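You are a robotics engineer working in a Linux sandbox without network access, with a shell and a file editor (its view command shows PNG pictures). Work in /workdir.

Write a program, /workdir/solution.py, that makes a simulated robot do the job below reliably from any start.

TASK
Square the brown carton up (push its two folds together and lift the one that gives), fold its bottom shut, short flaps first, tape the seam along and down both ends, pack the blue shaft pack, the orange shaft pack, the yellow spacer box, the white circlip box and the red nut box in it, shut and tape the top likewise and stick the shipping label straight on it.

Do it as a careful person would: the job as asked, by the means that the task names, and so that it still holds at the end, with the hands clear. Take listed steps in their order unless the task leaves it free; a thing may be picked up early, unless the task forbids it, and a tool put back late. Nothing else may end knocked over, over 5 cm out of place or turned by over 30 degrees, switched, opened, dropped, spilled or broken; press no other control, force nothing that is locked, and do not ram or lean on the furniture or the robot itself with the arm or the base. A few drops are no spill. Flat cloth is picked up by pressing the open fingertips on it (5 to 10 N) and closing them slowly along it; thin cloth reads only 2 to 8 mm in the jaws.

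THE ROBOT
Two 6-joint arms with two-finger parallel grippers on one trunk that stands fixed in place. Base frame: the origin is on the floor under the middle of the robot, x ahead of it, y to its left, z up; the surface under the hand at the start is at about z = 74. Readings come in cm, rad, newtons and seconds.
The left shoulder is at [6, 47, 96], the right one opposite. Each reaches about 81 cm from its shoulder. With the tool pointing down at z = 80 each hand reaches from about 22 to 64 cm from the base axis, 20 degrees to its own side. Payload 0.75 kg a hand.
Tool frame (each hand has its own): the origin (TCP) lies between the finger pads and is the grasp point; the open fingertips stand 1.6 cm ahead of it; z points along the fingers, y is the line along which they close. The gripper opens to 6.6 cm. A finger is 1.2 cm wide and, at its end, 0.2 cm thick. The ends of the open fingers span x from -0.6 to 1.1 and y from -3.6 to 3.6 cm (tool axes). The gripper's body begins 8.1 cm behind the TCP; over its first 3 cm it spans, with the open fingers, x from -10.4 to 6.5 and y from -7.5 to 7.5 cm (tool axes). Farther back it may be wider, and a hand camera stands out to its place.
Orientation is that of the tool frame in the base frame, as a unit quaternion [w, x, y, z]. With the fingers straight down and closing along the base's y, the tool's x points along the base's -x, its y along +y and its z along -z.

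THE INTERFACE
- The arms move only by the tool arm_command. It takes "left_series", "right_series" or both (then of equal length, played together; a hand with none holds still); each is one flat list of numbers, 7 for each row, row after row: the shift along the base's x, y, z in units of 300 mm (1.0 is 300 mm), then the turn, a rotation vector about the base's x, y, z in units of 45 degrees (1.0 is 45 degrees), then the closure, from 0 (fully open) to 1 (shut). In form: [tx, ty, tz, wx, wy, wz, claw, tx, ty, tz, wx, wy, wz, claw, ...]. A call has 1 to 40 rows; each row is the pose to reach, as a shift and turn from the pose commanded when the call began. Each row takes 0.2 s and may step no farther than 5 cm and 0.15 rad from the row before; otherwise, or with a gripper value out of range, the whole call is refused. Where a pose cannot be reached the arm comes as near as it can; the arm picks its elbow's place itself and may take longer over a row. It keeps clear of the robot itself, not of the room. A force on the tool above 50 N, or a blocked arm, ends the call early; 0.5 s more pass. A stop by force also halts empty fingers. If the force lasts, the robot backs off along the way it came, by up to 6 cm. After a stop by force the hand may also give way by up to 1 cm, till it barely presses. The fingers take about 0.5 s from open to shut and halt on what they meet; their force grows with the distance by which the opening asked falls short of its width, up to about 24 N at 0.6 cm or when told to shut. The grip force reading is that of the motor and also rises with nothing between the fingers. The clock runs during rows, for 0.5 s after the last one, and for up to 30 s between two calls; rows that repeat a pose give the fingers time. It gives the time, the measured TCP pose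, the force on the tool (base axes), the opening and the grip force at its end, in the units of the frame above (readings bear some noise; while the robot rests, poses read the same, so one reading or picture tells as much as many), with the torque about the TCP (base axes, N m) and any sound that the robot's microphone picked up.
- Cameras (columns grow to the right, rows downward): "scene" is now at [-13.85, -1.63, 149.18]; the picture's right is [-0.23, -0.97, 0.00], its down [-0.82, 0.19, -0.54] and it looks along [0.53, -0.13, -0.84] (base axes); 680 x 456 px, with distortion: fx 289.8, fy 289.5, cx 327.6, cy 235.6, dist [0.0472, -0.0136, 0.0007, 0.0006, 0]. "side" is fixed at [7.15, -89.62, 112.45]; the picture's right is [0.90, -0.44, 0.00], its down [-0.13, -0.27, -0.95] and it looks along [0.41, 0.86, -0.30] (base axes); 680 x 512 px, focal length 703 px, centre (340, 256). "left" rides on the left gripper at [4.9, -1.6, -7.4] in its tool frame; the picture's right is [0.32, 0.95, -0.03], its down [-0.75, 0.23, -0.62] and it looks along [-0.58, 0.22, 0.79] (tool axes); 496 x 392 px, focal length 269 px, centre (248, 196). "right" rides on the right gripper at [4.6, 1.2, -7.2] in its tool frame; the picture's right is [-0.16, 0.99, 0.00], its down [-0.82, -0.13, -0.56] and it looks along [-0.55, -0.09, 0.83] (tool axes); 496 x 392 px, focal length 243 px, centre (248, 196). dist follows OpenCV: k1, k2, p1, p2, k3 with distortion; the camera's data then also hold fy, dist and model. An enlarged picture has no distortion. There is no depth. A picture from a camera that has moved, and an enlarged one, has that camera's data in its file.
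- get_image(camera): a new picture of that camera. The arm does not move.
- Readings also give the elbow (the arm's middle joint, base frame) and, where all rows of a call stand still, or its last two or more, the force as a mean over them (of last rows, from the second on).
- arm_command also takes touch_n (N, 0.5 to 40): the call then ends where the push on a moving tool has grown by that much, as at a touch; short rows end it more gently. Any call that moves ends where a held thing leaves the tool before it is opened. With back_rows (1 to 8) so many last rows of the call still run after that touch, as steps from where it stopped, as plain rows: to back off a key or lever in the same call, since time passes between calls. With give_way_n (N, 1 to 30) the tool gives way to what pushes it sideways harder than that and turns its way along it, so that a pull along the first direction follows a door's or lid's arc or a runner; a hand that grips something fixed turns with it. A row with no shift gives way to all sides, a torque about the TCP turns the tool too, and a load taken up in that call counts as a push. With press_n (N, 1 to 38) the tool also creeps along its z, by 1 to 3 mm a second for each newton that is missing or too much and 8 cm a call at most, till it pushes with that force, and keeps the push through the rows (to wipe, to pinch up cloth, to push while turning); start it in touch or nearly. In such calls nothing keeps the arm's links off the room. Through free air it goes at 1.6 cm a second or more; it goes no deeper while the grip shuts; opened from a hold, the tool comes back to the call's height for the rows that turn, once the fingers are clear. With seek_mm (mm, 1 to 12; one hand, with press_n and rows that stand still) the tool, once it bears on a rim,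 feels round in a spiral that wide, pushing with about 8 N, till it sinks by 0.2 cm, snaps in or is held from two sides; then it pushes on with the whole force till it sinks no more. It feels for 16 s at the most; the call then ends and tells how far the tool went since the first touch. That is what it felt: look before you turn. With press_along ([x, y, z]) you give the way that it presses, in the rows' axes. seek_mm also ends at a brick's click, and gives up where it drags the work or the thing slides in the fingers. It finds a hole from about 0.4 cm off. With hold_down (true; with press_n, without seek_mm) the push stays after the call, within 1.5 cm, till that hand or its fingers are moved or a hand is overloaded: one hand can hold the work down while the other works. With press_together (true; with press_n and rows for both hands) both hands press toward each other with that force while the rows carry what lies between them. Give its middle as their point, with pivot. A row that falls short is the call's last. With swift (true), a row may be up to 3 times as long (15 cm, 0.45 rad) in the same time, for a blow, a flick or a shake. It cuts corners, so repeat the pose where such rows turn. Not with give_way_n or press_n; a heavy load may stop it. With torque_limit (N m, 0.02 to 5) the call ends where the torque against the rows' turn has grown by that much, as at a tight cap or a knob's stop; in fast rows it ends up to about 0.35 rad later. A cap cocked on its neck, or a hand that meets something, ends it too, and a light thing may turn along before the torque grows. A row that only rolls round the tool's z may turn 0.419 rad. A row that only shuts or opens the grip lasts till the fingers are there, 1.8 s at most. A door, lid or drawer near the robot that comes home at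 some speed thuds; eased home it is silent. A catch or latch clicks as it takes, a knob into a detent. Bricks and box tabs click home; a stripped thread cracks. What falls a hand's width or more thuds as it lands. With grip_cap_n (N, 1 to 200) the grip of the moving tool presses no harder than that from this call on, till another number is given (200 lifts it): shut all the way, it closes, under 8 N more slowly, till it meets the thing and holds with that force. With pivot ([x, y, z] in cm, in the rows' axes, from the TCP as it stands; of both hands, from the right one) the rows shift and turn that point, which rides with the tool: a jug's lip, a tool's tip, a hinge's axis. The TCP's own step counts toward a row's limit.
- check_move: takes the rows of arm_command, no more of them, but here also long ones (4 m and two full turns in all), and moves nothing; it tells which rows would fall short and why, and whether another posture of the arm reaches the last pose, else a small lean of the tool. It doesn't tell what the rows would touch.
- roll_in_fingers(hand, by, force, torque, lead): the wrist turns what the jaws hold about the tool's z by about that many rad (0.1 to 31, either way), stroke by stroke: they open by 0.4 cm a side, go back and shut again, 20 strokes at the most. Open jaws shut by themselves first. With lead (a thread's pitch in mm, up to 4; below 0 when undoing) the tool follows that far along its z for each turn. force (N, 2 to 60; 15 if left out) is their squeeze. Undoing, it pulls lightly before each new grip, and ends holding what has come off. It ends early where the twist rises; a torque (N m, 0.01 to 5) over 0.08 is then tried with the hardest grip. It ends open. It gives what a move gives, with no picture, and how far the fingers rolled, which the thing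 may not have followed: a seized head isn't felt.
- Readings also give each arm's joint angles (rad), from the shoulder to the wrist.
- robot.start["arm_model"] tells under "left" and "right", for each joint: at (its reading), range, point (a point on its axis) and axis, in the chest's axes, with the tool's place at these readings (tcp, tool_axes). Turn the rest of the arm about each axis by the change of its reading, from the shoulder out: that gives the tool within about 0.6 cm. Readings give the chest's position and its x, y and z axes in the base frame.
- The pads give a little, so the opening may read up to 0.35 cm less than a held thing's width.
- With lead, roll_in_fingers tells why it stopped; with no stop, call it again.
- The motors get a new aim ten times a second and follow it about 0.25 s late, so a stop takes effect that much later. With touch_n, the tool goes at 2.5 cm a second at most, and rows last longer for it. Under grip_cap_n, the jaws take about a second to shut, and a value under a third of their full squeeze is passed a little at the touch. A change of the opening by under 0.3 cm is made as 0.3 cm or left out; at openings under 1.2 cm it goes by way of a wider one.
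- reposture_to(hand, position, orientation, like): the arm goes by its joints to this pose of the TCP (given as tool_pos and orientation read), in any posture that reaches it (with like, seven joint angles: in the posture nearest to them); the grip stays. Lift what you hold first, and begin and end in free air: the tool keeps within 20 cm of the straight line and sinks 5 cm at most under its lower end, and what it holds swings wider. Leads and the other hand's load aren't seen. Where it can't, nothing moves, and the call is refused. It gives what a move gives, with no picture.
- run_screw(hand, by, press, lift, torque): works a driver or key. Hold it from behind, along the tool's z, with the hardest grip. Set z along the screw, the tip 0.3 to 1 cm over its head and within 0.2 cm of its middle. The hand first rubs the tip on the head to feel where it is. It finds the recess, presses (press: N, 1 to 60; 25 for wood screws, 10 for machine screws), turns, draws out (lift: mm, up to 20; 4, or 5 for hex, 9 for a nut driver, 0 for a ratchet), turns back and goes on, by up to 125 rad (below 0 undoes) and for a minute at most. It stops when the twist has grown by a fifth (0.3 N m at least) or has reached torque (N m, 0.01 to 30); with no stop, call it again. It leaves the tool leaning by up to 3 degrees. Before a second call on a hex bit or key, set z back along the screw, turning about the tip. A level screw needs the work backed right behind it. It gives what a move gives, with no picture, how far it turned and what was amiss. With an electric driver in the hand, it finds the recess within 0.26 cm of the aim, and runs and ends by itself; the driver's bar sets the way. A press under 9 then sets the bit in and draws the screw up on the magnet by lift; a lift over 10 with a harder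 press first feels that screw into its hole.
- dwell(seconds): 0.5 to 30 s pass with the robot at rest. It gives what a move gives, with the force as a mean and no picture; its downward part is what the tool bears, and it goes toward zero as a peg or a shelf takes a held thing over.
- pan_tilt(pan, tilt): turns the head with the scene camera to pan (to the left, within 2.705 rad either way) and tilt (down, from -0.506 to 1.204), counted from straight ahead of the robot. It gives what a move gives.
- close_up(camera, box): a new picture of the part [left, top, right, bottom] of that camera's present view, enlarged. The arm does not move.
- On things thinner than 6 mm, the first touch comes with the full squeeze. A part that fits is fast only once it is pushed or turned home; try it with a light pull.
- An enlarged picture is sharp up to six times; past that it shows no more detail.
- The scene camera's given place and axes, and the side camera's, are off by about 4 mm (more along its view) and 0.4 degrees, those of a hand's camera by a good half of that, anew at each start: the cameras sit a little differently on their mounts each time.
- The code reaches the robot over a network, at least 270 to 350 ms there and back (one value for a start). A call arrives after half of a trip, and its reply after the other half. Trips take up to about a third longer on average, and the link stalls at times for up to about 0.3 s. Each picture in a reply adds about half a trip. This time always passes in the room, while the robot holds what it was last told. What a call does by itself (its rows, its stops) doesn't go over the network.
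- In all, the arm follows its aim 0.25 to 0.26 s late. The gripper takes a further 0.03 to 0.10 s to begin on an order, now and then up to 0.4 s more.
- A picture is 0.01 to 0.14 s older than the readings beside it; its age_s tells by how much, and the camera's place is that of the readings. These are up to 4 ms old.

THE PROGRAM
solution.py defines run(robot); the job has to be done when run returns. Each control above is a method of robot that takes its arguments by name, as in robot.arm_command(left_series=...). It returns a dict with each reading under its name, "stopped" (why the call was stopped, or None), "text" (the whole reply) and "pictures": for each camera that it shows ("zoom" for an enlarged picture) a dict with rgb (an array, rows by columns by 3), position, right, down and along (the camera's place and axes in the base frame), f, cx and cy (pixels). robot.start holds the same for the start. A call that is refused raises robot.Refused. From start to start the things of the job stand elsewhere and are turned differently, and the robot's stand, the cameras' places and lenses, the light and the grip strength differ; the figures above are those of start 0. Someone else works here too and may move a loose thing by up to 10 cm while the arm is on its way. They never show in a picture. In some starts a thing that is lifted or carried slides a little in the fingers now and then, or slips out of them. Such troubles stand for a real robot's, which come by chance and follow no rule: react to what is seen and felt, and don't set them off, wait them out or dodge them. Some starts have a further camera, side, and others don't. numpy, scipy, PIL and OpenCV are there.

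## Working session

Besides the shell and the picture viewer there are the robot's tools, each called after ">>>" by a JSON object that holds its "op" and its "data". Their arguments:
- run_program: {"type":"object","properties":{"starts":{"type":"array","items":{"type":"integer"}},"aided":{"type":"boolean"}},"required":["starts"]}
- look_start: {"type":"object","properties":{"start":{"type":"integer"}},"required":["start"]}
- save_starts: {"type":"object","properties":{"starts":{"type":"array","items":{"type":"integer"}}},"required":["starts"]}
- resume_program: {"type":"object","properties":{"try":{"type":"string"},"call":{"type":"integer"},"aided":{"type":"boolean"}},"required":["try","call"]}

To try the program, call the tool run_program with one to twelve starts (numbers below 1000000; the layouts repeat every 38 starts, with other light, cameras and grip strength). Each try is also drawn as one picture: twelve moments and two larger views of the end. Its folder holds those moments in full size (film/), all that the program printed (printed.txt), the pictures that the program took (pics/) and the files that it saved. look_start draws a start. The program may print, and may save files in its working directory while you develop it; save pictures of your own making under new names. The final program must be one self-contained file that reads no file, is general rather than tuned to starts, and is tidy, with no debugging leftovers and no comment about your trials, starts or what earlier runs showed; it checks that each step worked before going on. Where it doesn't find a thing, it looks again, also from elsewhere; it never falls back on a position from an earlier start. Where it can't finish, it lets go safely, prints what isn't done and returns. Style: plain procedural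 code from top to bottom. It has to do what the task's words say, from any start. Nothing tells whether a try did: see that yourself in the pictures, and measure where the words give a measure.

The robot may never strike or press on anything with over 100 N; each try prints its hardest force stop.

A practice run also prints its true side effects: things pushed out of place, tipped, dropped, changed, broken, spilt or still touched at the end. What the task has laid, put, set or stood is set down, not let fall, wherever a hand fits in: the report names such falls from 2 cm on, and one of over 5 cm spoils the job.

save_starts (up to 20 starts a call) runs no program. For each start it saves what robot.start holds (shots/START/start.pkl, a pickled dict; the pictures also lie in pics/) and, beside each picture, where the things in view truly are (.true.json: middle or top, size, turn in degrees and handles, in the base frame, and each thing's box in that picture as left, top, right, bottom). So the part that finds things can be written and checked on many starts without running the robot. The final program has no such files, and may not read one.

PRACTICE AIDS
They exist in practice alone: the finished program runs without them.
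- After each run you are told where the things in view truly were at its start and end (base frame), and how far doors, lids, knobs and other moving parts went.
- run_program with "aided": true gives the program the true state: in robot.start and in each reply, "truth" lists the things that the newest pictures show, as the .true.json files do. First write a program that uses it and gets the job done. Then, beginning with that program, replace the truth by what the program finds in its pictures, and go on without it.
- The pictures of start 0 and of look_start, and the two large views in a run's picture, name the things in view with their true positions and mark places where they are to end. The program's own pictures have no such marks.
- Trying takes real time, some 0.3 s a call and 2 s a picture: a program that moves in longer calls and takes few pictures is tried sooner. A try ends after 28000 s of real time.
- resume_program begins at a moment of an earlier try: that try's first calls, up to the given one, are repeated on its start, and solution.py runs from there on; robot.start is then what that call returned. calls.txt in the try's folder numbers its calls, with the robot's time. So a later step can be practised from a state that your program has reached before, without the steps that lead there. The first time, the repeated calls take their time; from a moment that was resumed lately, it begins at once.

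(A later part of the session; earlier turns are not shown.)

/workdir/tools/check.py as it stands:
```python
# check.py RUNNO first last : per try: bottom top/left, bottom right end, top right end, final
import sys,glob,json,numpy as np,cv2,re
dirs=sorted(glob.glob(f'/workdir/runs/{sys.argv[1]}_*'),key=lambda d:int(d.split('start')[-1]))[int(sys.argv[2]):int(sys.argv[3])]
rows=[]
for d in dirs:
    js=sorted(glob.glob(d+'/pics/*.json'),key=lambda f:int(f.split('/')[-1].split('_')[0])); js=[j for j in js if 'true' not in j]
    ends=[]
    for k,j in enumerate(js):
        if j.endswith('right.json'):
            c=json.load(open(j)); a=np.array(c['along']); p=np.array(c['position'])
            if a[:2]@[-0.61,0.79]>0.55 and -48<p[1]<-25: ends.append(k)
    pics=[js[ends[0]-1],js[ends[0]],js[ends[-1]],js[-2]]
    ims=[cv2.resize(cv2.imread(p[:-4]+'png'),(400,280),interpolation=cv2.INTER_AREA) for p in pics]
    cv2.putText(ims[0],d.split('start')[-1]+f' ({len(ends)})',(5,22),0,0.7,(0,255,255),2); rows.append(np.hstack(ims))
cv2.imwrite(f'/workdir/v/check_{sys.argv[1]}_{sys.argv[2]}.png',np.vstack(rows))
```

>>> {"op": "run_program", "data": {"starts": [704979,683245,221016,505108,629032,244588,282520,360687,358143,234568,624032,348305]}}

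```text
start 704979: the program ran to its end; ended at 1806 s after 770 calls; force stops 0; side effects: none; picture: runs/174_start704979/film.png
truly, at the start (base frame, cm): brown carton middle [44.3, -4.4, 75.3], turned -93.0 degrees; blue shaft pack middle [66.6, -18.9, 76.3], turned 105.0 degrees; brown carton inside top [39.9, -4.1, 83.4], turned -93.0 degrees; orange shaft pack middle [64.2, 7.1, 76.3], turned 109.0 degrees; yellow spacer box middle [43.3, 18.3, 76.8], turned 49.0 degrees; white circlip box middle [54.3, 20.8, 76.8], turned -101.0 degrees; red nut box middle [32.0, 27.3, 76.8], turned -105.0 degrees; shipping label middle [67.1, 27.7, 82.4], turned -81.0 degrees; brown carton front bottom flap middle [35.2, -3.9, 75.3], turned to 0.0 degrees (shut 90.0, open 0.0); brown carton left bottom flap middle [35.8, 1.6, 75.9], turned to 0.0 degrees (shut 90.0, open 0.0); brown carton back bottom flap middle [34.4, -19.9, 76.2], turned to 0.0 degrees (shut 90.0, open 0.0); brown carton left wall middle [44.6, 1.1, 75.9], turned to 2.0 degrees (shut 90.0, open 0.0); brown carton back wall middle [43.6, -20.3, 76.2], turned to 178.0 degrees (shut 90.0, open 0.0); brown carton front top flap middle [53.4, -4.8, 75.3], turned to 0.0 degrees (shut 90.0, open 0.0); brown carton left top flap middle [53.3, 0.7, 75.9], turned to 0.0 degrees (shut 90.0, open 0.0); brown carton back top flap middle [52.7, -20.8, 76.2], turned to 0.0 degrees (shut 90.0, open 0.0)
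truly, at the end (base frame, cm): brown carton middle [45.5, -11.7, 80.3], turned -51.0 degrees; blue shaft pack middle [41.3, -14.8, 77.2], turned 133.0 degrees; brown carton inside top [39.2, -16.8, 75.9], turned -51.0 degrees; orange shaft pack middle [36.9, -18.2, 77.2], turned 129.0 degrees; yellow spacer box middle [44.6, -23.3, 80.5], turned 129.0 degrees; white circlip box middle [33.8, -10.2, 80.5], turned 129.0 degrees; red nut box middle [39.1, -16.7, 80.5], turned -51.0 degrees; shipping label middle [42.0, -14.2, 85.6], turned -141.0 degrees
truly, parts that move: brown carton front bottom flap turns from 90 (shut) to 0 (open) degrees: 0 at the start, 0 to 90.3 on the way, 90 at the end; brown carton left bottom flap turns from 90 (shut) to 0 (open) degrees: 0 at the start, -15 to 103 on the way, 89.7 at the end; brown carton back bottom flap turns from 90 (shut) to 0 (open) degrees: 0 at the start, 0 to 90.3 on the way, 90 at the end; brown carton left wall turns from 90 (shut) to 0 (open) degrees: 2 at the start, 2 to 98.5 on the way, 91.9 at the end; brown carton back wall turns from 90 (shut) to 0 (open) degrees: 178 at the start, 45 to 178 on the way, 88.1 at the end; brown carton front top flap turns from 90 (shut) to 0 (open) degrees: 0 at the start, -10.1 to 90.3 on the way, 90.2 at the end; brown carton left top flap turns from 90 (shut) to 0 (open) degrees: 0 at the start, -15.1 to 103.6 on the way, 89.9 at the end; brown carton back top flap turns from 90 (shut) to 0 (open) degrees: 0 at the start, -10.1 to 90.3 on the way, 90.1 at the end
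Trouble in making room: stopped in row 5 (left hand): the held thing left the tool; the commanded pose is now the measured one.
Trouble in making room: the yellow spacer box was moved.

start 683245: the program ran to its end; ended at 1656 s after 685 calls; force stops 0; side effects: none; picture: runs/174_start683245/film.png
truly, at the start (base frame, cm): brown carton middle [43.5, 1.7, 73.4], turned -77.0 degrees; blue shaft pack middle [67.6, -13.6, 74.4], turned -75.0 degrees; brown carton inside top [39.2, 0.7, 81.6], turned -77.0 degrees; orange shaft pack middle [61.4, 11.9, 74.4], turned -75.0 degrees; yellow spacer box middle [25.7, 23.5, 74.9], turned -79.0 degrees; white circlip box middle [37.3, 21.7, 74.9], turned 106.0 degrees; red nut box middle [48.7, 23.3, 74.9], turned -151.0 degrees; shipping label middle [45.3, 36.1, 80.5], turned -77.0 degrees; label feeder middle [47.8, 36.7, 76.8], turned -77.0 degrees; white comb middle [50.4, -79.9, 74.1], turned 15.0 degrees; stiff green lot card middle [56.7, -81.0, 77.0], turned -77.0 degrees; card holder middle [56.7, -81.0, 74.2], turned -77.0 degrees; green-tipped shaft middle [63.0, -79.3, 75.1], turned -77.0 degrees; brown carton left top flap middle [50.7, 9.1, 74.1], turned to 0.0 degrees (shut 90.0, open 0.0); green-tipped shaft middle [65.8, -78.6, 75.1], turned 103.0 degrees; red tape gun middle [56.1, -40.1, 75.9], turned -6.0 degrees
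truly, at the end (base frame, cm): brown carton middle [43.9, -11.8, 78.4], turned -51.0 degrees; blue shaft pack middle [34.9, -19.0, 75.3], turned -50.0 degrees; brown carton inside top [37.6, -16.9, 74.0], turned -51.0 degrees; orange shaft pack middle [39.2, -15.3, 75.3], turned -51.0 degrees; yellow spacer box middle [32.3, -10.1, 78.6], turned 129.0 degrees; white circlip box middle [37.5, -17.0, 78.6], turned -51.0 degrees; red nut box middle [42.7, -23.6, 78.6], turned -51.0 degrees; shipping label middle [40.4, -14.6, 83.7], turned -140.0 degrees
truly, parts that move: brown carton left top flap turns from 90 (shut) to 0 (open) degrees: 0 at the start, -15.5 to 105.3 on the way, 89.9 at the end; brown carton left bottom flap turns from 90 (shut) to 0 (open) degrees: 0 at the start, -15.2 to 104.2 on the way, 89.7 at the end; brown carton left wall turns from 90 (shut) to 0 (open) degrees: 2 at the start, 2 to 99.1 on the way, 91.8 at the end; brown carton front bottom flap turns from 90 (shut) to 0 (open) degrees: 0 at the start, 0 to 90.3 on the way, 90 at the end; brown carton front top flap turns from 90 (shut) to 0 (open) degrees: 0 at the start, -9.7 to 90.3 on the way, 90.2 at the end; brown carton back bottom flap turns from 90 (shut) to 0 (open) degrees: 0 at the start, 0 to 90.3 on the way, 90 at the end; brown carton back wall turns from 90 (shut) to 0 (open) degrees: 178 at the start, 45 to 178 on the way, 88.2 at the end; brown carton right bottom flap turns from 90 (shut) to 0 (open) degrees: -0 at the start, -10.1 to 109.8 on the way, 89.7 at the end

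start 221016: the program ran to its end; ended at 1642 s after 672 calls; force stops 0; side effects: none; picture: runs/174_start221016/film.png
truly, at the start (base frame, cm): brown carton middle [38.7, -18.4, 74.7], turned -90.0 degrees; blue shaft pack middle [63.4, -11.9, 75.7], turned -98.0 degrees; brown carton inside top [34.2, -18.4, 82.8], turned -90.0 degrees; orange shaft pack middle [62.7, -39.8, 75.7], turned -109.0 degrees; yellow spacer box middle [43.5, 11.8, 76.3], turned 3.0 degrees; white circlip box middle [45.2, 21.9, 76.3], turned -88.0 degrees; red nut box middle [33.9, 12.0, 76.3], turned 27.0 degrees; shipping label middle [58.5, 14.0, 81.8], turned -70.0 degrees; brown carton front bottom flap middle [29.5, -18.4, 74.7], turned to 0.0 degrees (shut 90.0, open 0.0); brown carton left wall middle [38.7, -12.9, 75.3], turned to 2.0 degrees (shut 90.0, open 0.0); brown carton left bottom flap middle [29.9, -12.9, 75.3], turned to 0.0 degrees (shut 90.0, open 0.0); brown carton back wall middle [38.6, -34.4, 75.6], turned to 178.0 degrees (shut 90.0, open 0.0); brown carton back bottom flap middle [29.5, -34.4, 75.6], turned to 0.0 degrees (shut 90.0, open 0.0); brown carton front top flap middle [47.8, -18.4, 74.7], turned to 0.0 degrees (shut 90.0, open 0.0); brown carton left top flap middle [47.4, -12.9, 75.3], turned to 0.0 degrees (shut 90.0, open 0.0); brown carton back top flap middle [47.7, -34.4, 75.6], turned to 0.0 degrees (shut 90.0, open 0.0)
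truly, at the end (base frame, cm): brown carton middle [45.0, -12.5, 79.7], turned -52.0 degrees; blue shaft pack middle [36.1, -19.4, 76.6], turned 128.0 degrees; brown carton inside top [38.5, -17.5, 75.3], turned -52.0 degrees; orange shaft pack middle [40.3, -15.6, 76.6], turned 127.0 degrees; yellow spacer box middle [33.1, -10.4, 80.0], turned 128.0 degrees; white circlip box middle [38.4, -17.3, 80.0], turned -52.0 degrees; red nut box middle [43.7, -24.5, 80.0], turned -52.0 degrees; shipping label middle [41.4, -14.9, 85.0], turned -141.0 degrees
truly, parts that move: brown carton front bottom flap turns from 90 (shut) to 0 (open) degrees: 0 at the start, 0 to 90.3 on the way, 90 at the end; brown carton left wall turns from 90 (shut) to 0 (open) degrees: 2 at the start, 2 to 98.6 on the way, 92.1 at the end; brown carton left bottom flap turns from 90 (shut) to 0 (open) degrees: 0 at the start, -14.7 to 102.5 on the way, 89.7 at the end; brown carton back wall turns from 90 (shut) to 0 (open) degrees: 178 at the start, 45 to 178 on the way, 87.9 at the end; brown carton back bottom flap turns from 90 (shut) to 0 (open) degrees: 0 at the start, -0.2 to 90.3 on the way, 90 at the end; brown carton front top flap turns from 90 (shut) to 0 (open) degrees: 0 at the start, -9 to 90.3 on the way, 90.2 at the end; brown carton left top flap turns from 90 (shut) to 0 (open) degrees: 0 at the start, -15.2 to 101.4 on the way, 89.9 at the end; brown carton back top flap turns from 90 (shut) to 0 (open) degrees: 0 at the start, -9.2 to 90.3 on the way, 90.1 at the end

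start 505108: the program ran to its end; ended at 1591 s after 660 calls; force stops 0; side effects: none; picture: runs/174_start505108/film.png
truly, at the start (base frame, cm): brown carton middle [41.9, -8.7, 74.7], turned -103.0 degrees; blue shaft pack middle [56.8, -33.9, 75.7], turned 77.0 degrees; brown carton inside top [37.5, -7.7, 82.9], turned -103.0 degrees; orange shaft pack middle [61.0, -3.9, 75.7], turned 74.0 degrees; yellow spacer box middle [48.1, 18.1, 76.2], turned -107.0 degrees; white circlip box middle [32.0, 14.9, 76.2], turned -102.0 degrees; red nut box middle [39.8, 29.0, 76.2], turned -145.0 degrees; shipping label middle [58.9, 21.2, 81.9], turned -103.0 degrees; brown carton back bottom flap middle [29.3, -22.2, 75.7], turned to 0.0 degrees (shut 90.0, open 0.0); brown carton back wall middle [38.2, -24.3, 75.7], turned to 178.0 degrees (shut 90.0, open 0.0); brown carton front bottom flap middle [33.0, -6.6, 74.7], turned to 0.0 degrees (shut 90.0, open 0.0); label feeder middle [61.4, 20.6, 78.1], turned -103.0 degrees; brown carton right bottom flap middle [28.4, -27.7, 75.0], turned to -0.0 degrees (shut 90.0, open 0.0); brown carton left bottom flap middle [34.6, -1.4, 75.4], turned to 0.0 degrees (shut 90.0, open 0.0); brown carton right wall middle [36.9, -29.7, 75.0], turned to 2.0 degrees (shut 90.0, open 0.0); brown carton left wall middle [43.1, -3.4, 75.4], turned to 2.0 degrees (shut 90.0, open 0.0)
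truly, at the end (base frame, cm): brown carton middle [44.2, -11.7, 79.8], turned -52.0 degrees; blue shaft pack middle [40.0, -14.9, 76.7], turned 128.0 degrees; brown carton inside top [37.8, -16.8, 75.3], turned -52.0 degrees; orange shaft pack middle [35.4, -18.3, 76.7], turned 128.0 degrees; yellow spacer box middle [32.7, -10.2, 79.9], turned -51.0 degrees; white circlip box middle [43.1, -23.6, 79.9], turned 129.0 degrees; red nut box middle [37.9, -17.1, 79.9], turned -52.0 degrees; shipping label middle [40.8, -14.5, 85.0], turned -140.0 degrees; red tape gun middle [36.5, -50.1, 77.2], turned -58.0 degrees
truly, parts that move: brown carton back bottom flap turns from 90 (shut) to 0 (open) degrees: 0 at the start, 0 to 90.3 on the way, 90 at the end; brown carton back wall turns from 90 (shut) to 0 (open) degrees: 178 at the start, 45 to 178 on the way, 89.3 at the end; brown carton front bottom flap turns from 90 (shut) to 0 (open) degrees: 0 at the start, 0 to 90.3 on the way, 90 at the end; brown carton right bottom flap turns from 90 (shut) to 0 (open) degrees: -0 at the start, -15.5 to 110.6 on the way, 89.7 at the end; brown carton left bottom flap turns from 90 (shut) to 0 (open) degrees: 0 at the start, -14.8 to 105.2 on the way, 89.7 at the end; brown carton right wall turns from 90 (shut) to 0 (open) degrees: 2 at the start, 2 to 135 on the way, 90.8 at the end; brown carton left wall turns from 90 (shut) to 0 (open) degrees: 2 at the start, 2 to 98 on the way, 90.7 at the end; brown carton back top flap turns from 90 (shut) to 0 (open) degrees: 0 at the start, -11.2 to 90.3 on the way, 90.2 at the end

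start 629032: the program ran to its end; ended at 1908 s after 786 calls; force stops 0; side effects: none; picture: runs/174_start629032/film.png
truly, at the start (base frame, cm): brown carton middle [45.3, -2.2, 75.3], turned -93.0 degrees; blue shaft pack middle [66.9, 10.7, 76.3], turned 87.0 degrees; brown carton inside top [40.9, -1.9, 83.5], turned -93.0 degrees; orange shaft pack middle [68.2, -20.2, 76.3], turned -88.0 degrees; yellow spacer box middle [34.3, 21.1, 76.7], turned 40.0 degrees; white circlip box middle [42.2, 34.2, 76.7], turned -139.0 degrees; red nut box middle [51.0, 41.7, 76.7], turned -150.0 degrees; shipping label middle [54.0, 30.7, 82.4], turned -102.0 degrees; brown carton back bottom flap middle [35.3, -17.6, 76.2], turned to 0.0 degrees (shut 90.0, open 0.0); brown carton front bottom flap middle [36.2, -1.7, 75.3], turned to 0.0 degrees (shut 90.0, open 0.0); brown carton left bottom flap middle [36.9, 3.8, 76.0], turned to 0.0 degrees (shut 90.0, open 0.0); brown carton back wall middle [44.4, -18.1, 76.2], turned to 178.0 degrees (shut 90.0, open 0.0); brown carton left wall middle [45.6, 3.3, 76.0], turned to 2.0 degrees (shut 90.0, open 0.0); brown carton right bottom flap middle [35.4, -23.2, 75.6], turned to -0.0 degrees (shut 90.0, open 0.0); label feeder middle [56.6, 30.2, 78.7], turned -102.0 degrees; brown carton back top flap middle [53.6, -18.6, 76.2], turned to 0.0 degrees (shut 90.0, open 0.0)
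truly, at the end (base frame, cm): brown carton middle [45.5, -11.6, 80.4], turned -52.0 degrees; blue shaft pack middle [41.4, -14.6, 77.2], turned 127.0 degrees; brown carton inside top [39.1, -16.6, 75.9], turned -52.0 degrees; orange shaft pack middle [36.7, -18.2, 77.2], turned -52.0 degrees; yellow spacer box middle [44.7, -23.2, 80.4], turned 128.0 degrees; white circlip box middle [34.4, -9.6, 80.4], turned 128.0 degrees; red nut box middle [39.4, -16.7, 80.4], turned -53.0 degrees; shipping label middle [42.4, -14.3, 85.6], turned -141.0 degrees
truly, parts that move: brown carton back bottom flap turns from 90 (shut) to 0 (open) degrees: 0 at the start, 0 to 90.3 on the way, 90 at the end; brown carton front bottom flap turns from 90 (shut) to 0 (open) degrees: 0 at the start, 0 to 90.3 on the way, 90 at the end; brown carton left bottom flap turns from 90 (shut) to 0 (open) degrees: 0 at the start, -14.2 to 101.7 on the way, 89.7 at the end; brown carton back wall turns from 90 (shut) to 0 (open) degrees: 178 at the start, 45 to 178 on the way, 89.7 at the end; brown carton left wall turns from 90 (shut) to 0 (open) degrees: 2 at the start, 2 to 99.8 on the way, 90.3 at the end; brown carton right bottom flap turns from 90 (shut) to 0 (open) degrees: -0 at the start, -10.1 to 105.9 on the way, 89.7 at the end; brown carton back top flap turns from 90 (shut) to 0 (open) degrees: 0 at the start, -9.7 to 90.3 on the way, 90.1 at the end; brown carton front top flap turns from 90 (shut) to 0 (open) degrees: 0 at the start, -9.6 to 90.3 on the way, 90.2 at the end
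Trouble in packing the yellow spacer box: stopped in row 8 (left hand): the held thing left the tool; the commanded pose is now the measured one.

start 244588: the program ran to its end; ended at 1932 s after 810 calls; force stops 0; side effects: none; picture: runs/174_start244588/film.png
truly, at the start (base frame, cm): blue shaft pack middle [64.3, -24.6, 75.1], turned -84.0 degrees; brown carton inside top [39.8, -0.5, 82.2], turned -92.0 degrees; orange shaft pack middle [63.7, 7.4, 75.1], turned -90.0 degrees; yellow spacer box middle [42.9, 37.6, 75.4], turned 138.0 degrees; white circlip box middle [30.3, 18.5, 75.4], turned 103.0 degrees; red nut box middle [43.7, 28.4, 75.4], turned 12.0 degrees; shipping label middle [54.1, 31.2, 81.2], turned -89.0 degrees; brown carton front bottom flap middle [35.2, -0.3, 74.1], turned to 0.0 degrees (shut 90.0, open 0.0); brown carton back bottom flap middle [34.6, -16.3, 75.0], turned to 0.0 degrees (shut 90.0, open 0.0); brown carton left bottom flap middle [35.8, 5.2, 74.7], turned to 0.0 degrees (shut 90.0, open 0.0); brown carton back wall middle [43.7, -16.6, 75.0], turned to 178.0 degrees (shut 90.0, open 0.0); brown carton left wall middle [44.5, 4.9, 74.7], turned to 2.0 degrees (shut 90.0, open 0.0); label feeder middle [56.7, 31.2, 77.4], turned -89.0 degrees; brown carton right bottom flap middle [34.7, -21.8, 74.3], turned to -0.0 degrees (shut 90.0, open 0.0); brown carton right wall middle [43.5, -22.2, 74.3], turned to 2.0 degrees (shut 90.0, open 0.0); brown carton front top flap middle [53.4, -1.0, 74.1], turned to 0.0 degrees (shut 90.0, open 0.0)
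truly, at the end (base frame, cm): brown carton middle [44.9, -12.6, 79.1], turned -51.0 degrees; blue shaft pack middle [36.5, -19.4, 76.0], turned 129.0 degrees; brown carton inside top [38.6, -17.8, 74.7], turned -51.0 degrees; orange shaft pack middle [40.3, -16.1, 76.0], turned -51.0 degrees; yellow spacer box middle [44.3, -24.0, 79.2], turned -50.0 degrees; white circlip box middle [33.3, -11.1, 79.2], turned -50.0 degrees; red nut box middle [38.7, -17.9, 79.2], turned 130.0 degrees; shipping label middle [41.4, -15.3, 84.4], turned -140.0 degrees
truly, parts that move: brown carton front bottom flap turns from 90 (shut) to 0 (open) degrees: 0 at the start, 0 to 90.3 on the way, 90 at the end; brown carton back bottom flap turns from 90 (shut) to 0 (open) degrees: 0 at the start, -0.2 to 90.3 on the way, 90 at the end; brown carton left bottom flap turns from 90 (shut) to 0 (open) degrees: 0 at the start, -14.6 to 103.6 on the way, 89.7 at the end; brown carton back wall turns from 90 (shut) to 0 (open) degrees: 178 at the start, 45 to 178 on the way, 88.2 at the end; brown carton left wall turns from 90 (shut) to 0 (open) degrees: 2 at the start, 2 to 98.1 on the way, 91.8 at the end; brown carton right bottom flap turns from 90 (shut) to 0 (open) degrees: -0 at the start, -9.9 to 109.3 on the way, 89.7 at the end; brown carton right wall turns from 90 (shut) to 0 (open) degrees: 2 at the start, 2 to 135 on the way, 91.8 at the end; brown carton front top flap turns from 90 (shut) to 0 (open) degrees: 0 at the start, -9.2 to 90.3 on the way, 90.2 at the end
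Trouble in packing the blue shaft pack: stopped in row 6 (right hand): the held thing left the tool; the commanded pose is now the measured one.
Trouble in packing the orange shaft pack: the orange shaft pack was moved.
Trouble in taking the gun: stopped in row 16 (right hand): the held thing left the tool; the commanded pose is now the measured one.

start 282520: the program ran to its end; ended at 3289 s after 1378 calls; force stops 1, the hardest at 50 N; side effects: none; picture: runs/174_start282520/film.png
truly, at the start (base frame, cm): brown carton middle [41.9, 2.9, 74.5], turned -89.0 degrees; blue shaft pack middle [59.1, 10.3, 75.5], turned 95.0 degrees; brown carton inside top [37.5, 2.8, 82.6], turned -89.0 degrees; orange shaft pack middle [62.3, -17.7, 75.5], turned -96.0 degrees; yellow spacer box middle [39.1, 34.8, 75.9], turned 21.0 degrees; white circlip box middle [30.5, 29.1, 75.9], turned 78.0 degrees; red nut box middle [47.6, 24.7, 75.9], turned -15.0 degrees; shipping label middle [50.9, 36.1, 81.6], turned -89.0 degrees; brown carton back bottom flap middle [33.2, -13.3, 75.4], turned to 0.0 degrees (shut 90.0, open 0.0); brown carton back wall middle [42.3, -13.1, 75.4], turned to 178.0 degrees (shut 90.0, open 0.0); brown carton front bottom flap middle [32.8, 2.7, 74.5], turned to 0.0 degrees (shut 90.0, open 0.0); brown carton left bottom flap middle [33.1, 8.2, 75.1], turned to 0.0 degrees (shut 90.0, open 0.0); brown carton back top flap middle [51.4, -12.9, 75.4], turned to 0.0 degrees (shut 90.0, open 0.0); brown carton left wall middle [41.8, 8.4, 75.1], turned to 2.0 degrees (shut 90.0, open 0.0); brown carton front top flap middle [51.1, 3.1, 74.5], turned to 0.0 degrees (shut 90.0, open 0.0); brown carton left top flap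 middle [50.6, 8.6, 75.1], turned to 0.0 degrees (shut 90.0, open 0.0)
truly, at the end (base frame, cm): brown carton middle [44.3, -12.2, 79.5], turned -53.0 degrees; blue shaft pack middle [35.5, -18.9, 76.4], turned 128.0 degrees; brown carton inside top [37.8, -17.1, 75.1], turned -53.0 degrees; orange shaft pack middle [39.8, -15.8, 76.4], turned -47.0 degrees; yellow spacer box middle [43.0, -23.9, 79.6], turned -53.0 degrees; white circlip box middle [32.9, -10.3, 79.6], turned -53.0 degrees; red nut box middle [37.8, -17.1, 79.6], turned 127.0 degrees; shipping label middle [40.9, -14.9, 84.8], turned -142.0 degrees; red tape gun middle [46.5, -40.5, 77.0], turned -36.0 degrees
truly, parts that move: brown carton back bottom flap turns from 90 (shut) to 0 (open) degrees: 0 at the start, 0 to 90.3 on the way, 90 at the end; brown carton back wall turns from 90 (shut) to 0 (open) degrees: 178 at the start, 45 to 178 on the way, 90.2 at the end; brown carton front bottom flap turns from 90 (shut) to 0 (open) degrees: 0 at the start, 0 to 90.3 on the way, 90 at the end; brown carton left bottom flap turns from 90 (shut) to 0 (open) degrees: 0 at the start, -15 to 102 on the way, 89.7 at the end; brown carton back top flap turns from 90 (shut) to 0 (open) degrees: 0 at the start, -9.6 to 90.3 on the way, 90.2 at the end; brown carton left wall turns from 90 (shut) to 0 (open) degrees: 2 at the start, 2 to 99.7 on the way, 89.8 at the end; brown carton front top flap turns from 90 (shut) to 0 (open) degrees: 0 at the start, -9.7 to 90.3 on the way, 90.2 at the end; brown carton left top flap turns from 90 (shut) to 0 (open) degrees: 0 at the start, -15.1 to 101.3 on the way, 89.9 at the end
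Trouble in packing the blue shaft pack: the blue shaft pack is too heavy at this reach.
Trouble in shutting and taping its top: stopped in row 5 (right hand): the force on the tool passed its limit at 50 N (the readings are from after the stop); the commanded pose is now the measured one.
Trouble in shutting and taping its top: the tape does not lie all along the seam and down both ends.
Trouble in shutting and taping its top: the tape does not lie all along the seam and down both ends.
Trouble in shutting and taping its top: the tape does not lie all along the seam and down both ends.

start 360687: the program ran to its end; ended at 1605 s after 664 calls; force stops 0; side effects: none; picture: runs/174_start360687/film.png
truly, at the start (base frame, cm): blue shaft pack middle [58.3, -39.5, 75.0], turned -104.0 degrees; brown carton inside top [37.1, -11.2, 82.1], turned -107.0 degrees; orange shaft pack middle [63.1, -6.0, 75.0], turned -111.0 degrees; yellow spacer box middle [32.9, 14.5, 75.4], turned 158.0 degrees; white circlip box middle [48.0, 27.0, 75.4], turned 87.0 degrees; red nut box middle [45.3, 10.9, 75.4], turned 59.0 degrees; shipping label middle [60.4, 18.5, 81.1], turned -109.0 degrees; brown carton back wall middle [36.6, -27.8, 74.9], turned to 178.0 degrees (shut 90.0, open 0.0); brown carton back bottom flap middle [27.9, -25.1, 74.9], turned to 0.0 degrees (shut 90.0, open 0.0); brown carton front bottom flap middle [32.6, -9.8, 73.9], turned to 0.0 degrees (shut 90.0, open 0.0); brown carton left wall middle [43.0, -7.3, 74.6], turned to 2.0 degrees (shut 90.0, open 0.0); brown carton back top flap middle [45.4, -30.5, 74.9], turned to 0.0 degrees (shut 90.0, open 0.0); brown carton left bottom flap middle [34.6, -4.7, 74.6], turned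 to 0.0 degrees (shut 90.0, open 0.0); brown carton front top flap middle [50.1, -15.2, 73.9], turned to 0.0 degrees (shut 90.0, open 0.0); brown carton right wall middle [35.0, -33.1, 74.2], turned to 2.0 degrees (shut 90.0, open 0.0); brown carton right bottom flap middle [26.6, -30.5, 74.2], turned to -0.0 degrees (shut 90.0, open 0.0)
truly, at the end (base frame, cm): brown carton middle [42.8, -11.9, 79.0], turned -52.0 degrees; blue shaft pack middle [38.5, -15.1, 75.9], turned -52.0 degrees; brown carton inside top [36.3, -17.0, 74.5], turned -52.0 degrees; orange shaft pack middle [34.3, -18.4, 75.9], turned -52.0 degrees; yellow spacer box middle [41.8, -23.7, 79.1], turned -52.0 degrees; white circlip box middle [30.9, -10.4, 79.1], turned -52.0 degrees; red nut box middle [36.2, -17.2, 79.1], turned -52.0 degrees; shipping label middle [39.4, -14.8, 84.3], turned -142.0 degrees; red tape gun middle [42.7, -59.9, 76.5], turned -15.0 degrees
truly, parts that move: brown carton back wall turns from 90 (shut) to 0 (open) degrees: 178 at the start, 45 to 178 on the way, 88.9 at the end; brown carton back bottom flap turns from 90 (shut) to 0 (open) degrees: 0 at the start, -0.3 to 90.3 on the way, 90 at the end; brown carton front bottom flap turns from 90 (shut) to 0 (open) degrees: 0 at the start, 0 to 90.3 on the way, 90 at the end; brown carton left wall turns from 90 (shut) to 0 (open) degrees: 2 at the start, 2 to 98.9 on the way, 91.1 at the end; brown carton back top flap turns from 90 (shut) to 0 (open) degrees: 0 at the start, -9.2 to 90.3 on the way, 90.1 at the end; brown carton left bottom flap turns from 90 (shut) to 0 (open) degrees: 0 at the start, -14.1 to 104.8 on the way, 89.7 at the end; brown carton front top flap turns from 90 (shut) to 0 (open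) degrees: 0 at the start, -9.5 to 90.3 on the way, 90.2 at the end; brown carton right wall turns from 90 (shut) to 0 (open) degrees: 2 at the start, 2 to 135 on the way, 91.1 at the end
Trouble in making room: the yellow spacer box was moved.

start 358143: the program ran to its end; ended at 1659 s after 673 calls; force stops 0; side effects: none; picture: runs/174_start358143/film.png
truly, at the start (base frame, cm): brown carton middle [41.9, -16.1, 74.1], turned -104.0 degrees; blue shaft pack middle [59.7, -41.5, 75.1], turned -103.0 degrees; brown carton inside top [37.6, -15.0, 82.2], turned -104.0 degrees; orange shaft pack middle [62.3, -12.0, 75.1], turned 90.0 degrees; yellow spacer box middle [38.9, 9.4, 75.7], turned -38.0 degrees; white circlip box middle [49.0, 7.4, 75.7], turned -90.0 degrees; red nut box middle [46.2, 20.0, 75.7], turned 141.0 degrees; shipping label middle [59.5, 13.4, 81.2], turned -104.0 degrees; brown carton front bottom flap middle [33.1, -13.9, 74.1], turned to 0.0 degrees (shut 90.0, open 0.0); brown carton back wall middle [38.0, -31.6, 75.0], turned to 178.0 degrees (shut 90.0, open 0.0); brown carton back bottom flap middle [29.1, -29.4, 75.0], turned to 0.0 degrees (shut 90.0, open 0.0); brown carton left wall middle [43.3, -10.8, 74.7], turned to 2.0 degrees (shut 90.0, open 0.0); brown carton left bottom flap middle [34.8, -8.6, 74.7], turned to 0.0 degrees (shut 90.0, open 0.0); brown carton front top flap middle [50.8, -18.4, 74.1], turned to 0.0 degrees (shut 90.0, open 0.0); brown carton back top flap middle [46.8, -33.9, 75.0], turned to 0.0 degrees (shut 90.0, open 0.0); brown carton right bottom flap middle [28.2, -34.8, 74.4], turned to -0.0 degrees (shut 90.0, open 0.0)
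truly, at the end (base frame, cm): brown carton middle [44.3, -12.0, 79.1], turned -51.0 degrees; blue shaft pack middle [35.4, -19.1, 76.0], turned 128.0 degrees; brown carton inside top [38.0, -17.2, 74.7], turned -51.0 degrees; orange shaft pack middle [39.6, -15.8, 76.0], turned 129.0 degrees; yellow spacer box middle [32.8, -10.3, 79.4], turned 129.0 degrees; white circlip box middle [43.3, -23.9, 79.4], turned 128.0 degrees; red nut box middle [37.9, -17.3, 79.4], turned 129.0 degrees; shipping label middle [41.0, -14.5, 84.4], turned -140.0 degrees; red tape gun middle [36.2, -60.1, 76.6], turned -64.0 degrees
truly, parts that move: brown carton front bottom flap turns from 90 (shut) to 0 (open) degrees: 0 at the start, 0 to 90.3 on the way, 90 at the end; brown carton back wall turns from 90 (shut) to 0 (open) degrees: 178 at the start, 45 to 178 on the way, 88.8 at the end; brown carton back bottom flap turns from 90 (shut) to 0 (open) degrees: 0 at the start, -0.1 to 90.3 on the way, 90 at the end; brown carton left wall turns from 90 (shut) to 0 (open) degrees: 2 at the start, 2 to 97.1 on the way, 91.2 at the end; brown carton left bottom flap turns from 90 (shut) to 0 (open) degrees: 0 at the start, -15 to 101.5 on the way, 89.7 at the end; brown carton front top flap turns from 90 (shut) to 0 (open) degrees: 0 at the start, -9.3 to 90.3 on the way, 90.2 at the end; brown carton back top flap turns from 90 (shut) to 0 (open) degrees: 0 at the start, -9.7 to 90.3 on the way, 90.1 at the end; brown carton right bottom flap turns from 90 (shut) to 0 (open) degrees: -0 at the start, -15.3 to 106.8 on the way, 89.7 at the end

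start 234568: the program ran to its end; ended at 1724 s after 695 calls; force stops 0; side effects: none; picture: runs/174_start234568/film.png
truly, at the start (base frame, cm): brown carton middle [42.4, 6.1, 73.9], turned -84.0 degrees; blue shaft pack middle [64.1, -13.4, 75.0], turned 85.0 degrees; brown carton inside top [38.0, 5.6, 82.1], turned -84.0 degrees; orange shaft pack middle [63.8, 13.6, 75.0], turned -76.0 degrees; yellow spacer box middle [33.2, 35.6, 75.5], turned 41.0 degrees; white circlip box middle [30.7, 24.4, 75.5], turned -158.0 degrees; red nut box middle [33.7, 45.1, 75.5], turned 36.0 degrees; shipping label middle [48.4, 40.0, 81.1], turned -84.0 degrees; brown carton back bottom flap middle [35.1, -10.8, 74.9], turned to 0.0 degrees (shut 90.0, open 0.0); brown carton back wall middle [44.2, -9.8, 74.9], turned to 178.0 degrees (shut 90.0, open 0.0); brown carton front bottom flap middle [33.4, 5.1, 73.9], turned to 0.0 degrees (shut 90.0, open 0.0); label feeder middle [51.0, 40.2, 77.3], turned -84.0 degrees; brown carton right bottom flap middle [36.1, -16.2, 74.2], turned to -0.0 degrees (shut 90.0, open 0.0); brown carton right wall middle [44.8, -15.3, 74.2], turned to 2.0 degrees (shut 90.0, open 0.0); brown carton left bottom flap middle [33.1, 10.6, 74.6], turned to 0.0 degrees (shut 90.0, open 0.0); brown carton left wall middle [41.8, 11.6, 74.6], turned to 2.0 degrees (shut 90.0, open 0.0)
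truly, at the end (base frame, cm): brown carton middle [43.8, -12.2, 79.0], turned -53.0 degrees; blue shaft pack middle [39.7, -15.4, 75.9], turned 126.0 degrees; brown carton inside top [37.2, -17.1, 74.5], turned -53.0 degrees; orange shaft pack middle [35.2, -18.8, 75.9], turned -54.0 degrees; yellow spacer box middle [42.7, -24.3, 79.2], turned -53.0 degrees; white circlip box middle [32.5, -10.7, 79.2], turned 127.0 degrees; red nut box middle [37.5, -17.6, 79.2], turned 127.0 degrees; shipping label middle [40.5, -15.3, 84.2], turned -143.0 degrees
truly, parts that move: brown carton back bottom flap turns from 90 (shut) to 0 (open) degrees: 0 at the start, 0 to 90.3 on the way, 90 at the end; brown carton back wall turns from 90 (shut) to 0 (open) degrees: 178 at the start, 45 to 178 on the way, 91.4 at the end; brown carton front bottom flap turns from 90 (shut) to 0 (open) degrees: 0 at the start, 0 to 90.3 on the way, 90 at the end; brown carton right bottom flap turns from 90 (shut) to 0 (open) degrees: -0 at the start, -11.2 to 110.6 on the way, 89.7 at the end; brown carton right wall turns from 90 (shut) to 0 (open) degrees: 2 at the start, 2 to 135 on the way, 88.6 at the end; brown carton left bottom flap turns from 90 (shut) to 0 (open) degrees: 0 at the start, -13.7 to 105 on the way, 89.7 at the end; brown carton left wall turns from 90 (shut) to 0 (open) degrees: 2 at the start, 2 to 99.3 on the way, 88.6 at the end; brown carton back top flap turns from 90 (shut) to 0 (open) degrees: 0 at the start, -11.5 to 90.3 on the way, 90.2 at the end
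Trouble in packing the white circlip box: the white circlip box was moved.

start 624032: the program ran to its end; ended at 1962 s after 804 calls; force stops 0; side effects: none; picture: runs/174_start624032/film.png
truly, at the start (base frame, cm): blue shaft pack middle [63.4, -21.8, 75.9], turned 95.0 degrees; brown carton inside top [37.7, -3.3, 83.1], turned -80.0 degrees; orange shaft pack middle [58.3, 9.8, 75.9], turned 97.0 degrees; yellow spacer box middle [32.0, 36.4, 76.4], turned -99.0 degrees; white circlip box middle [43.3, 18.8, 76.4], turned -48.0 degrees; red nut box middle [27.1, 21.4, 76.4], turned -143.0 degrees; shipping label middle [45.7, 31.7, 82.1], turned -80.0 degrees; label feeder middle [48.2, 32.2, 78.3], turned -80.0 degrees; brown carton left bottom flap middle [32.4, 1.4, 75.6], turned to 0.0 degrees (shut 90.0, open 0.0); brown carton front bottom flap middle [33.1, -4.1, 74.9], turned to 0.0 degrees (shut 90.0, open 0.0); brown carton left top flap middle [49.7, 4.5, 75.6], turned to 0.0 degrees (shut 90.0, open 0.0); brown carton back bottom flap middle [35.9, -19.8, 75.9], turned to 0.0 degrees (shut 90.0, open 0.0); brown carton left wall middle [41.1, 3.0, 75.6], turned to 2.0 degrees (shut 90.0, open 0.0); brown carton back wall middle [44.9, -18.2, 75.9], turned to 178.0 degrees (shut 90.0, open 0.0); brown carton right bottom flap middle [37.3, -25.2, 75.2], turned to -0.0 degrees (shut 90.0, open 0.0); brown carton front top flap middle [51.0, -0.8, 74.9], turned to 0.0 degrees (shut 90.0, open 0.0)
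truly, at the end (base frame, cm): brown carton middle [43.8, -12.2, 80.0], turned -51.0 degrees; blue shaft pack middle [35.4, -18.7, 76.9], turned -51.0 degrees; brown carton inside top [37.5, -17.3, 75.5], turned -51.0 degrees; orange shaft pack middle [39.4, -15.5, 76.9], turned 126.0 degrees; yellow spacer box middle [42.9, -23.8, 80.1], turned -51.0 degrees; white circlip box middle [32.2, -10.5, 80.1], turned 129.0 degrees; red nut box middle [37.5, -17.3, 80.1], turned -51.0 degrees; shipping label middle [40.5, -15.0, 85.2], turned -140.0 degrees
truly, parts that move: brown carton left bottom flap turns from 90 (shut) to 0 (open) degrees: 0 at the start, -15.6 to 100.3 on the way, 89.7 at the end; brown carton front bottom flap turns from 90 (shut) to 0 (open) degrees: 0 at the start, 0 to 90.3 on the way, 90 at the end; brown carton left top flap turns from 90 (shut) to 0 (open) degrees: 0 at the start, -14 to 100.5 on the way, 89.9 at the end; brown carton back bottom flap turns from 90 (shut) to 0 (open) degrees: 0 at the start, 0 to 90.3 on the way, 90 at the end; brown carton left wall turns from 90 (shut) to 0 (open) degrees: 2 at the start, 2 to 100.1 on the way, 92 at the end; brown carton back wall turns from 90 (shut) to 0 (open) degrees: 178 at the start, 45 to 178 on the way, 88 at the end; brown carton right bottom flap turns from 90 (shut) to 0 (open) degrees: -0 at the start, -10.3 to 107.2 on the way, 89.7 at the end; brown carton front top flap turns from 90 (shut) to 0 (open) degrees: 0 at the start, -9.7 to 90.3 on the way, 90.2 at the end
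Trouble in shutting and taping its top: the tape does not lie all along the seam and down both ends.

start 348305: the program ran to its end; ended at 1687 s after 690 calls; force stops 0; side effects: none; picture: runs/174_start348305/film.png
truly, at the start (base frame, cm): brown carton middle [40.4, -11.9, 73.9], turned -97.0 degrees; blue shaft pack middle [58.0, -10.0, 74.9], turned -97.0 degrees; brown carton inside top [36.0, -11.4, 82.0], turned -97.0 degrees; orange shaft pack middle [55.1, -37.4, 74.9], turned -103.0 degrees; yellow spacer box middle [43.6, 26.1, 75.4], turned -114.0 degrees; white circlip box middle [40.7, 9.6, 75.4], turned 74.0 degrees; red nut box middle [32.5, 20.7, 75.4], turned -36.0 degrees; shipping label middle [54.0, 19.7, 81.0], turned -97.0 degrees; brown carton back wall middle [38.6, -27.8, 74.8], turned to 178.0 degrees (shut 90.0, open 0.0); brown carton back bottom flap middle [29.5, -26.7, 74.8], turned to 0.0 degrees (shut 90.0, open 0.0); brown carton front bottom flap middle [31.4, -10.8, 73.9], turned to 0.0 degrees (shut 90.0, open 0.0); brown carton back top flap middle [47.6, -28.8, 74.8], turned to 0.0 degrees (shut 90.0, open 0.0); brown carton left bottom flap middle [32.4, -5.4, 74.5], turned to 0.0 degrees (shut 90.0, open 0.0); brown carton left wall middle [41.1, -6.4, 74.5], turned to 2.0 degrees (shut 90.0, open 0.0); brown carton front top flap middle [49.5, -13.0, 73.9], turned to 0.0 degrees (shut 90.0, open 0.0); label feeder middle [56.5, 19.4, 77.2], turned -97.0 degrees
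truly, at the end (base frame, cm): brown carton middle [44.1, -11.9, 78.9], turned -52.0 degrees; blue shaft pack middle [39.9, -15.3, 75.8], turned -50.0 degrees; brown carton inside top [37.7, -16.9, 74.5], turned -52.0 degrees; orange shaft pack middle [35.5, -18.7, 75.8], turned 130.0 degrees; yellow spacer box middle [43.0, -23.8, 79.1], turned -51.0 degrees; white circlip box middle [32.7, -10.3, 79.1], turned -52.0 degrees; red nut box middle [37.9, -17.2, 79.1], turned -53.0 degrees; shipping label middle [40.9, -14.3, 84.2], turned -141.0 degrees; red tape gun middle [41.5, -54.6, 76.4], turned -34.0 degrees
truly, parts that move: brown carton back wall turns from 90 (shut) to 0 (open) degrees: 178 at the start, 45 to 178 on the way, 90 at the end; brown carton back bottom flap turns from 90 (shut) to 0 (open) degrees: 0 at the start, -0.3 to 90.3 on the way, 90 at the end; brown carton front bottom flap turns from 90 (shut) to 0 (open) degrees: 0 at the start, 0 to 90.3 on the way, 90 at the end; brown carton back top flap turns from 90 (shut) to 0 (open) degrees: 0 at the start, -11.4 to 90.3 on the way, 90.1 at the end; brown carton left bottom flap turns from 90 (shut) to 0 (open) degrees: 0 at the start, -14.6 to 104.6 on the way, 89.7 at the end; brown carton left wall turns from 90 (shut) to 0 (open) degrees: 2 at the start, 2 to 98.2 on the way, 90 at the end; brown carton front top flap turns from 90 (shut) to 0 (open) degrees: 0 at the start, -10.4 to 90.3 on the way, 90.3 at the end; brown carton left top flap turns from 90 (shut) to 0 (open) degrees: 0 at the start, -14.8 to 104.4 on the way, 90 at the end
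```

```bash
cd /workdir && cat tools/sheet.sh && tools/sheet.sh 174
```

```text
#!/bin/bash
cd /workdir; python3 tools/check.py $1 0 6; python3 tools/check.py $1 6 12; python3 - $1 <<'E'
import cv2,sys
for k,n in ((0,'a'),(6,'b')):
    cv2.imwrite(f'/workdir/v/{n}.png',cv2.resize(cv2.imread(f'/workdir/v/check_{sys.argv[1]}_{k}.png'),None,fx=0.7,fy=0.7,interpolation=cv2.INTER_AREA))
E
```

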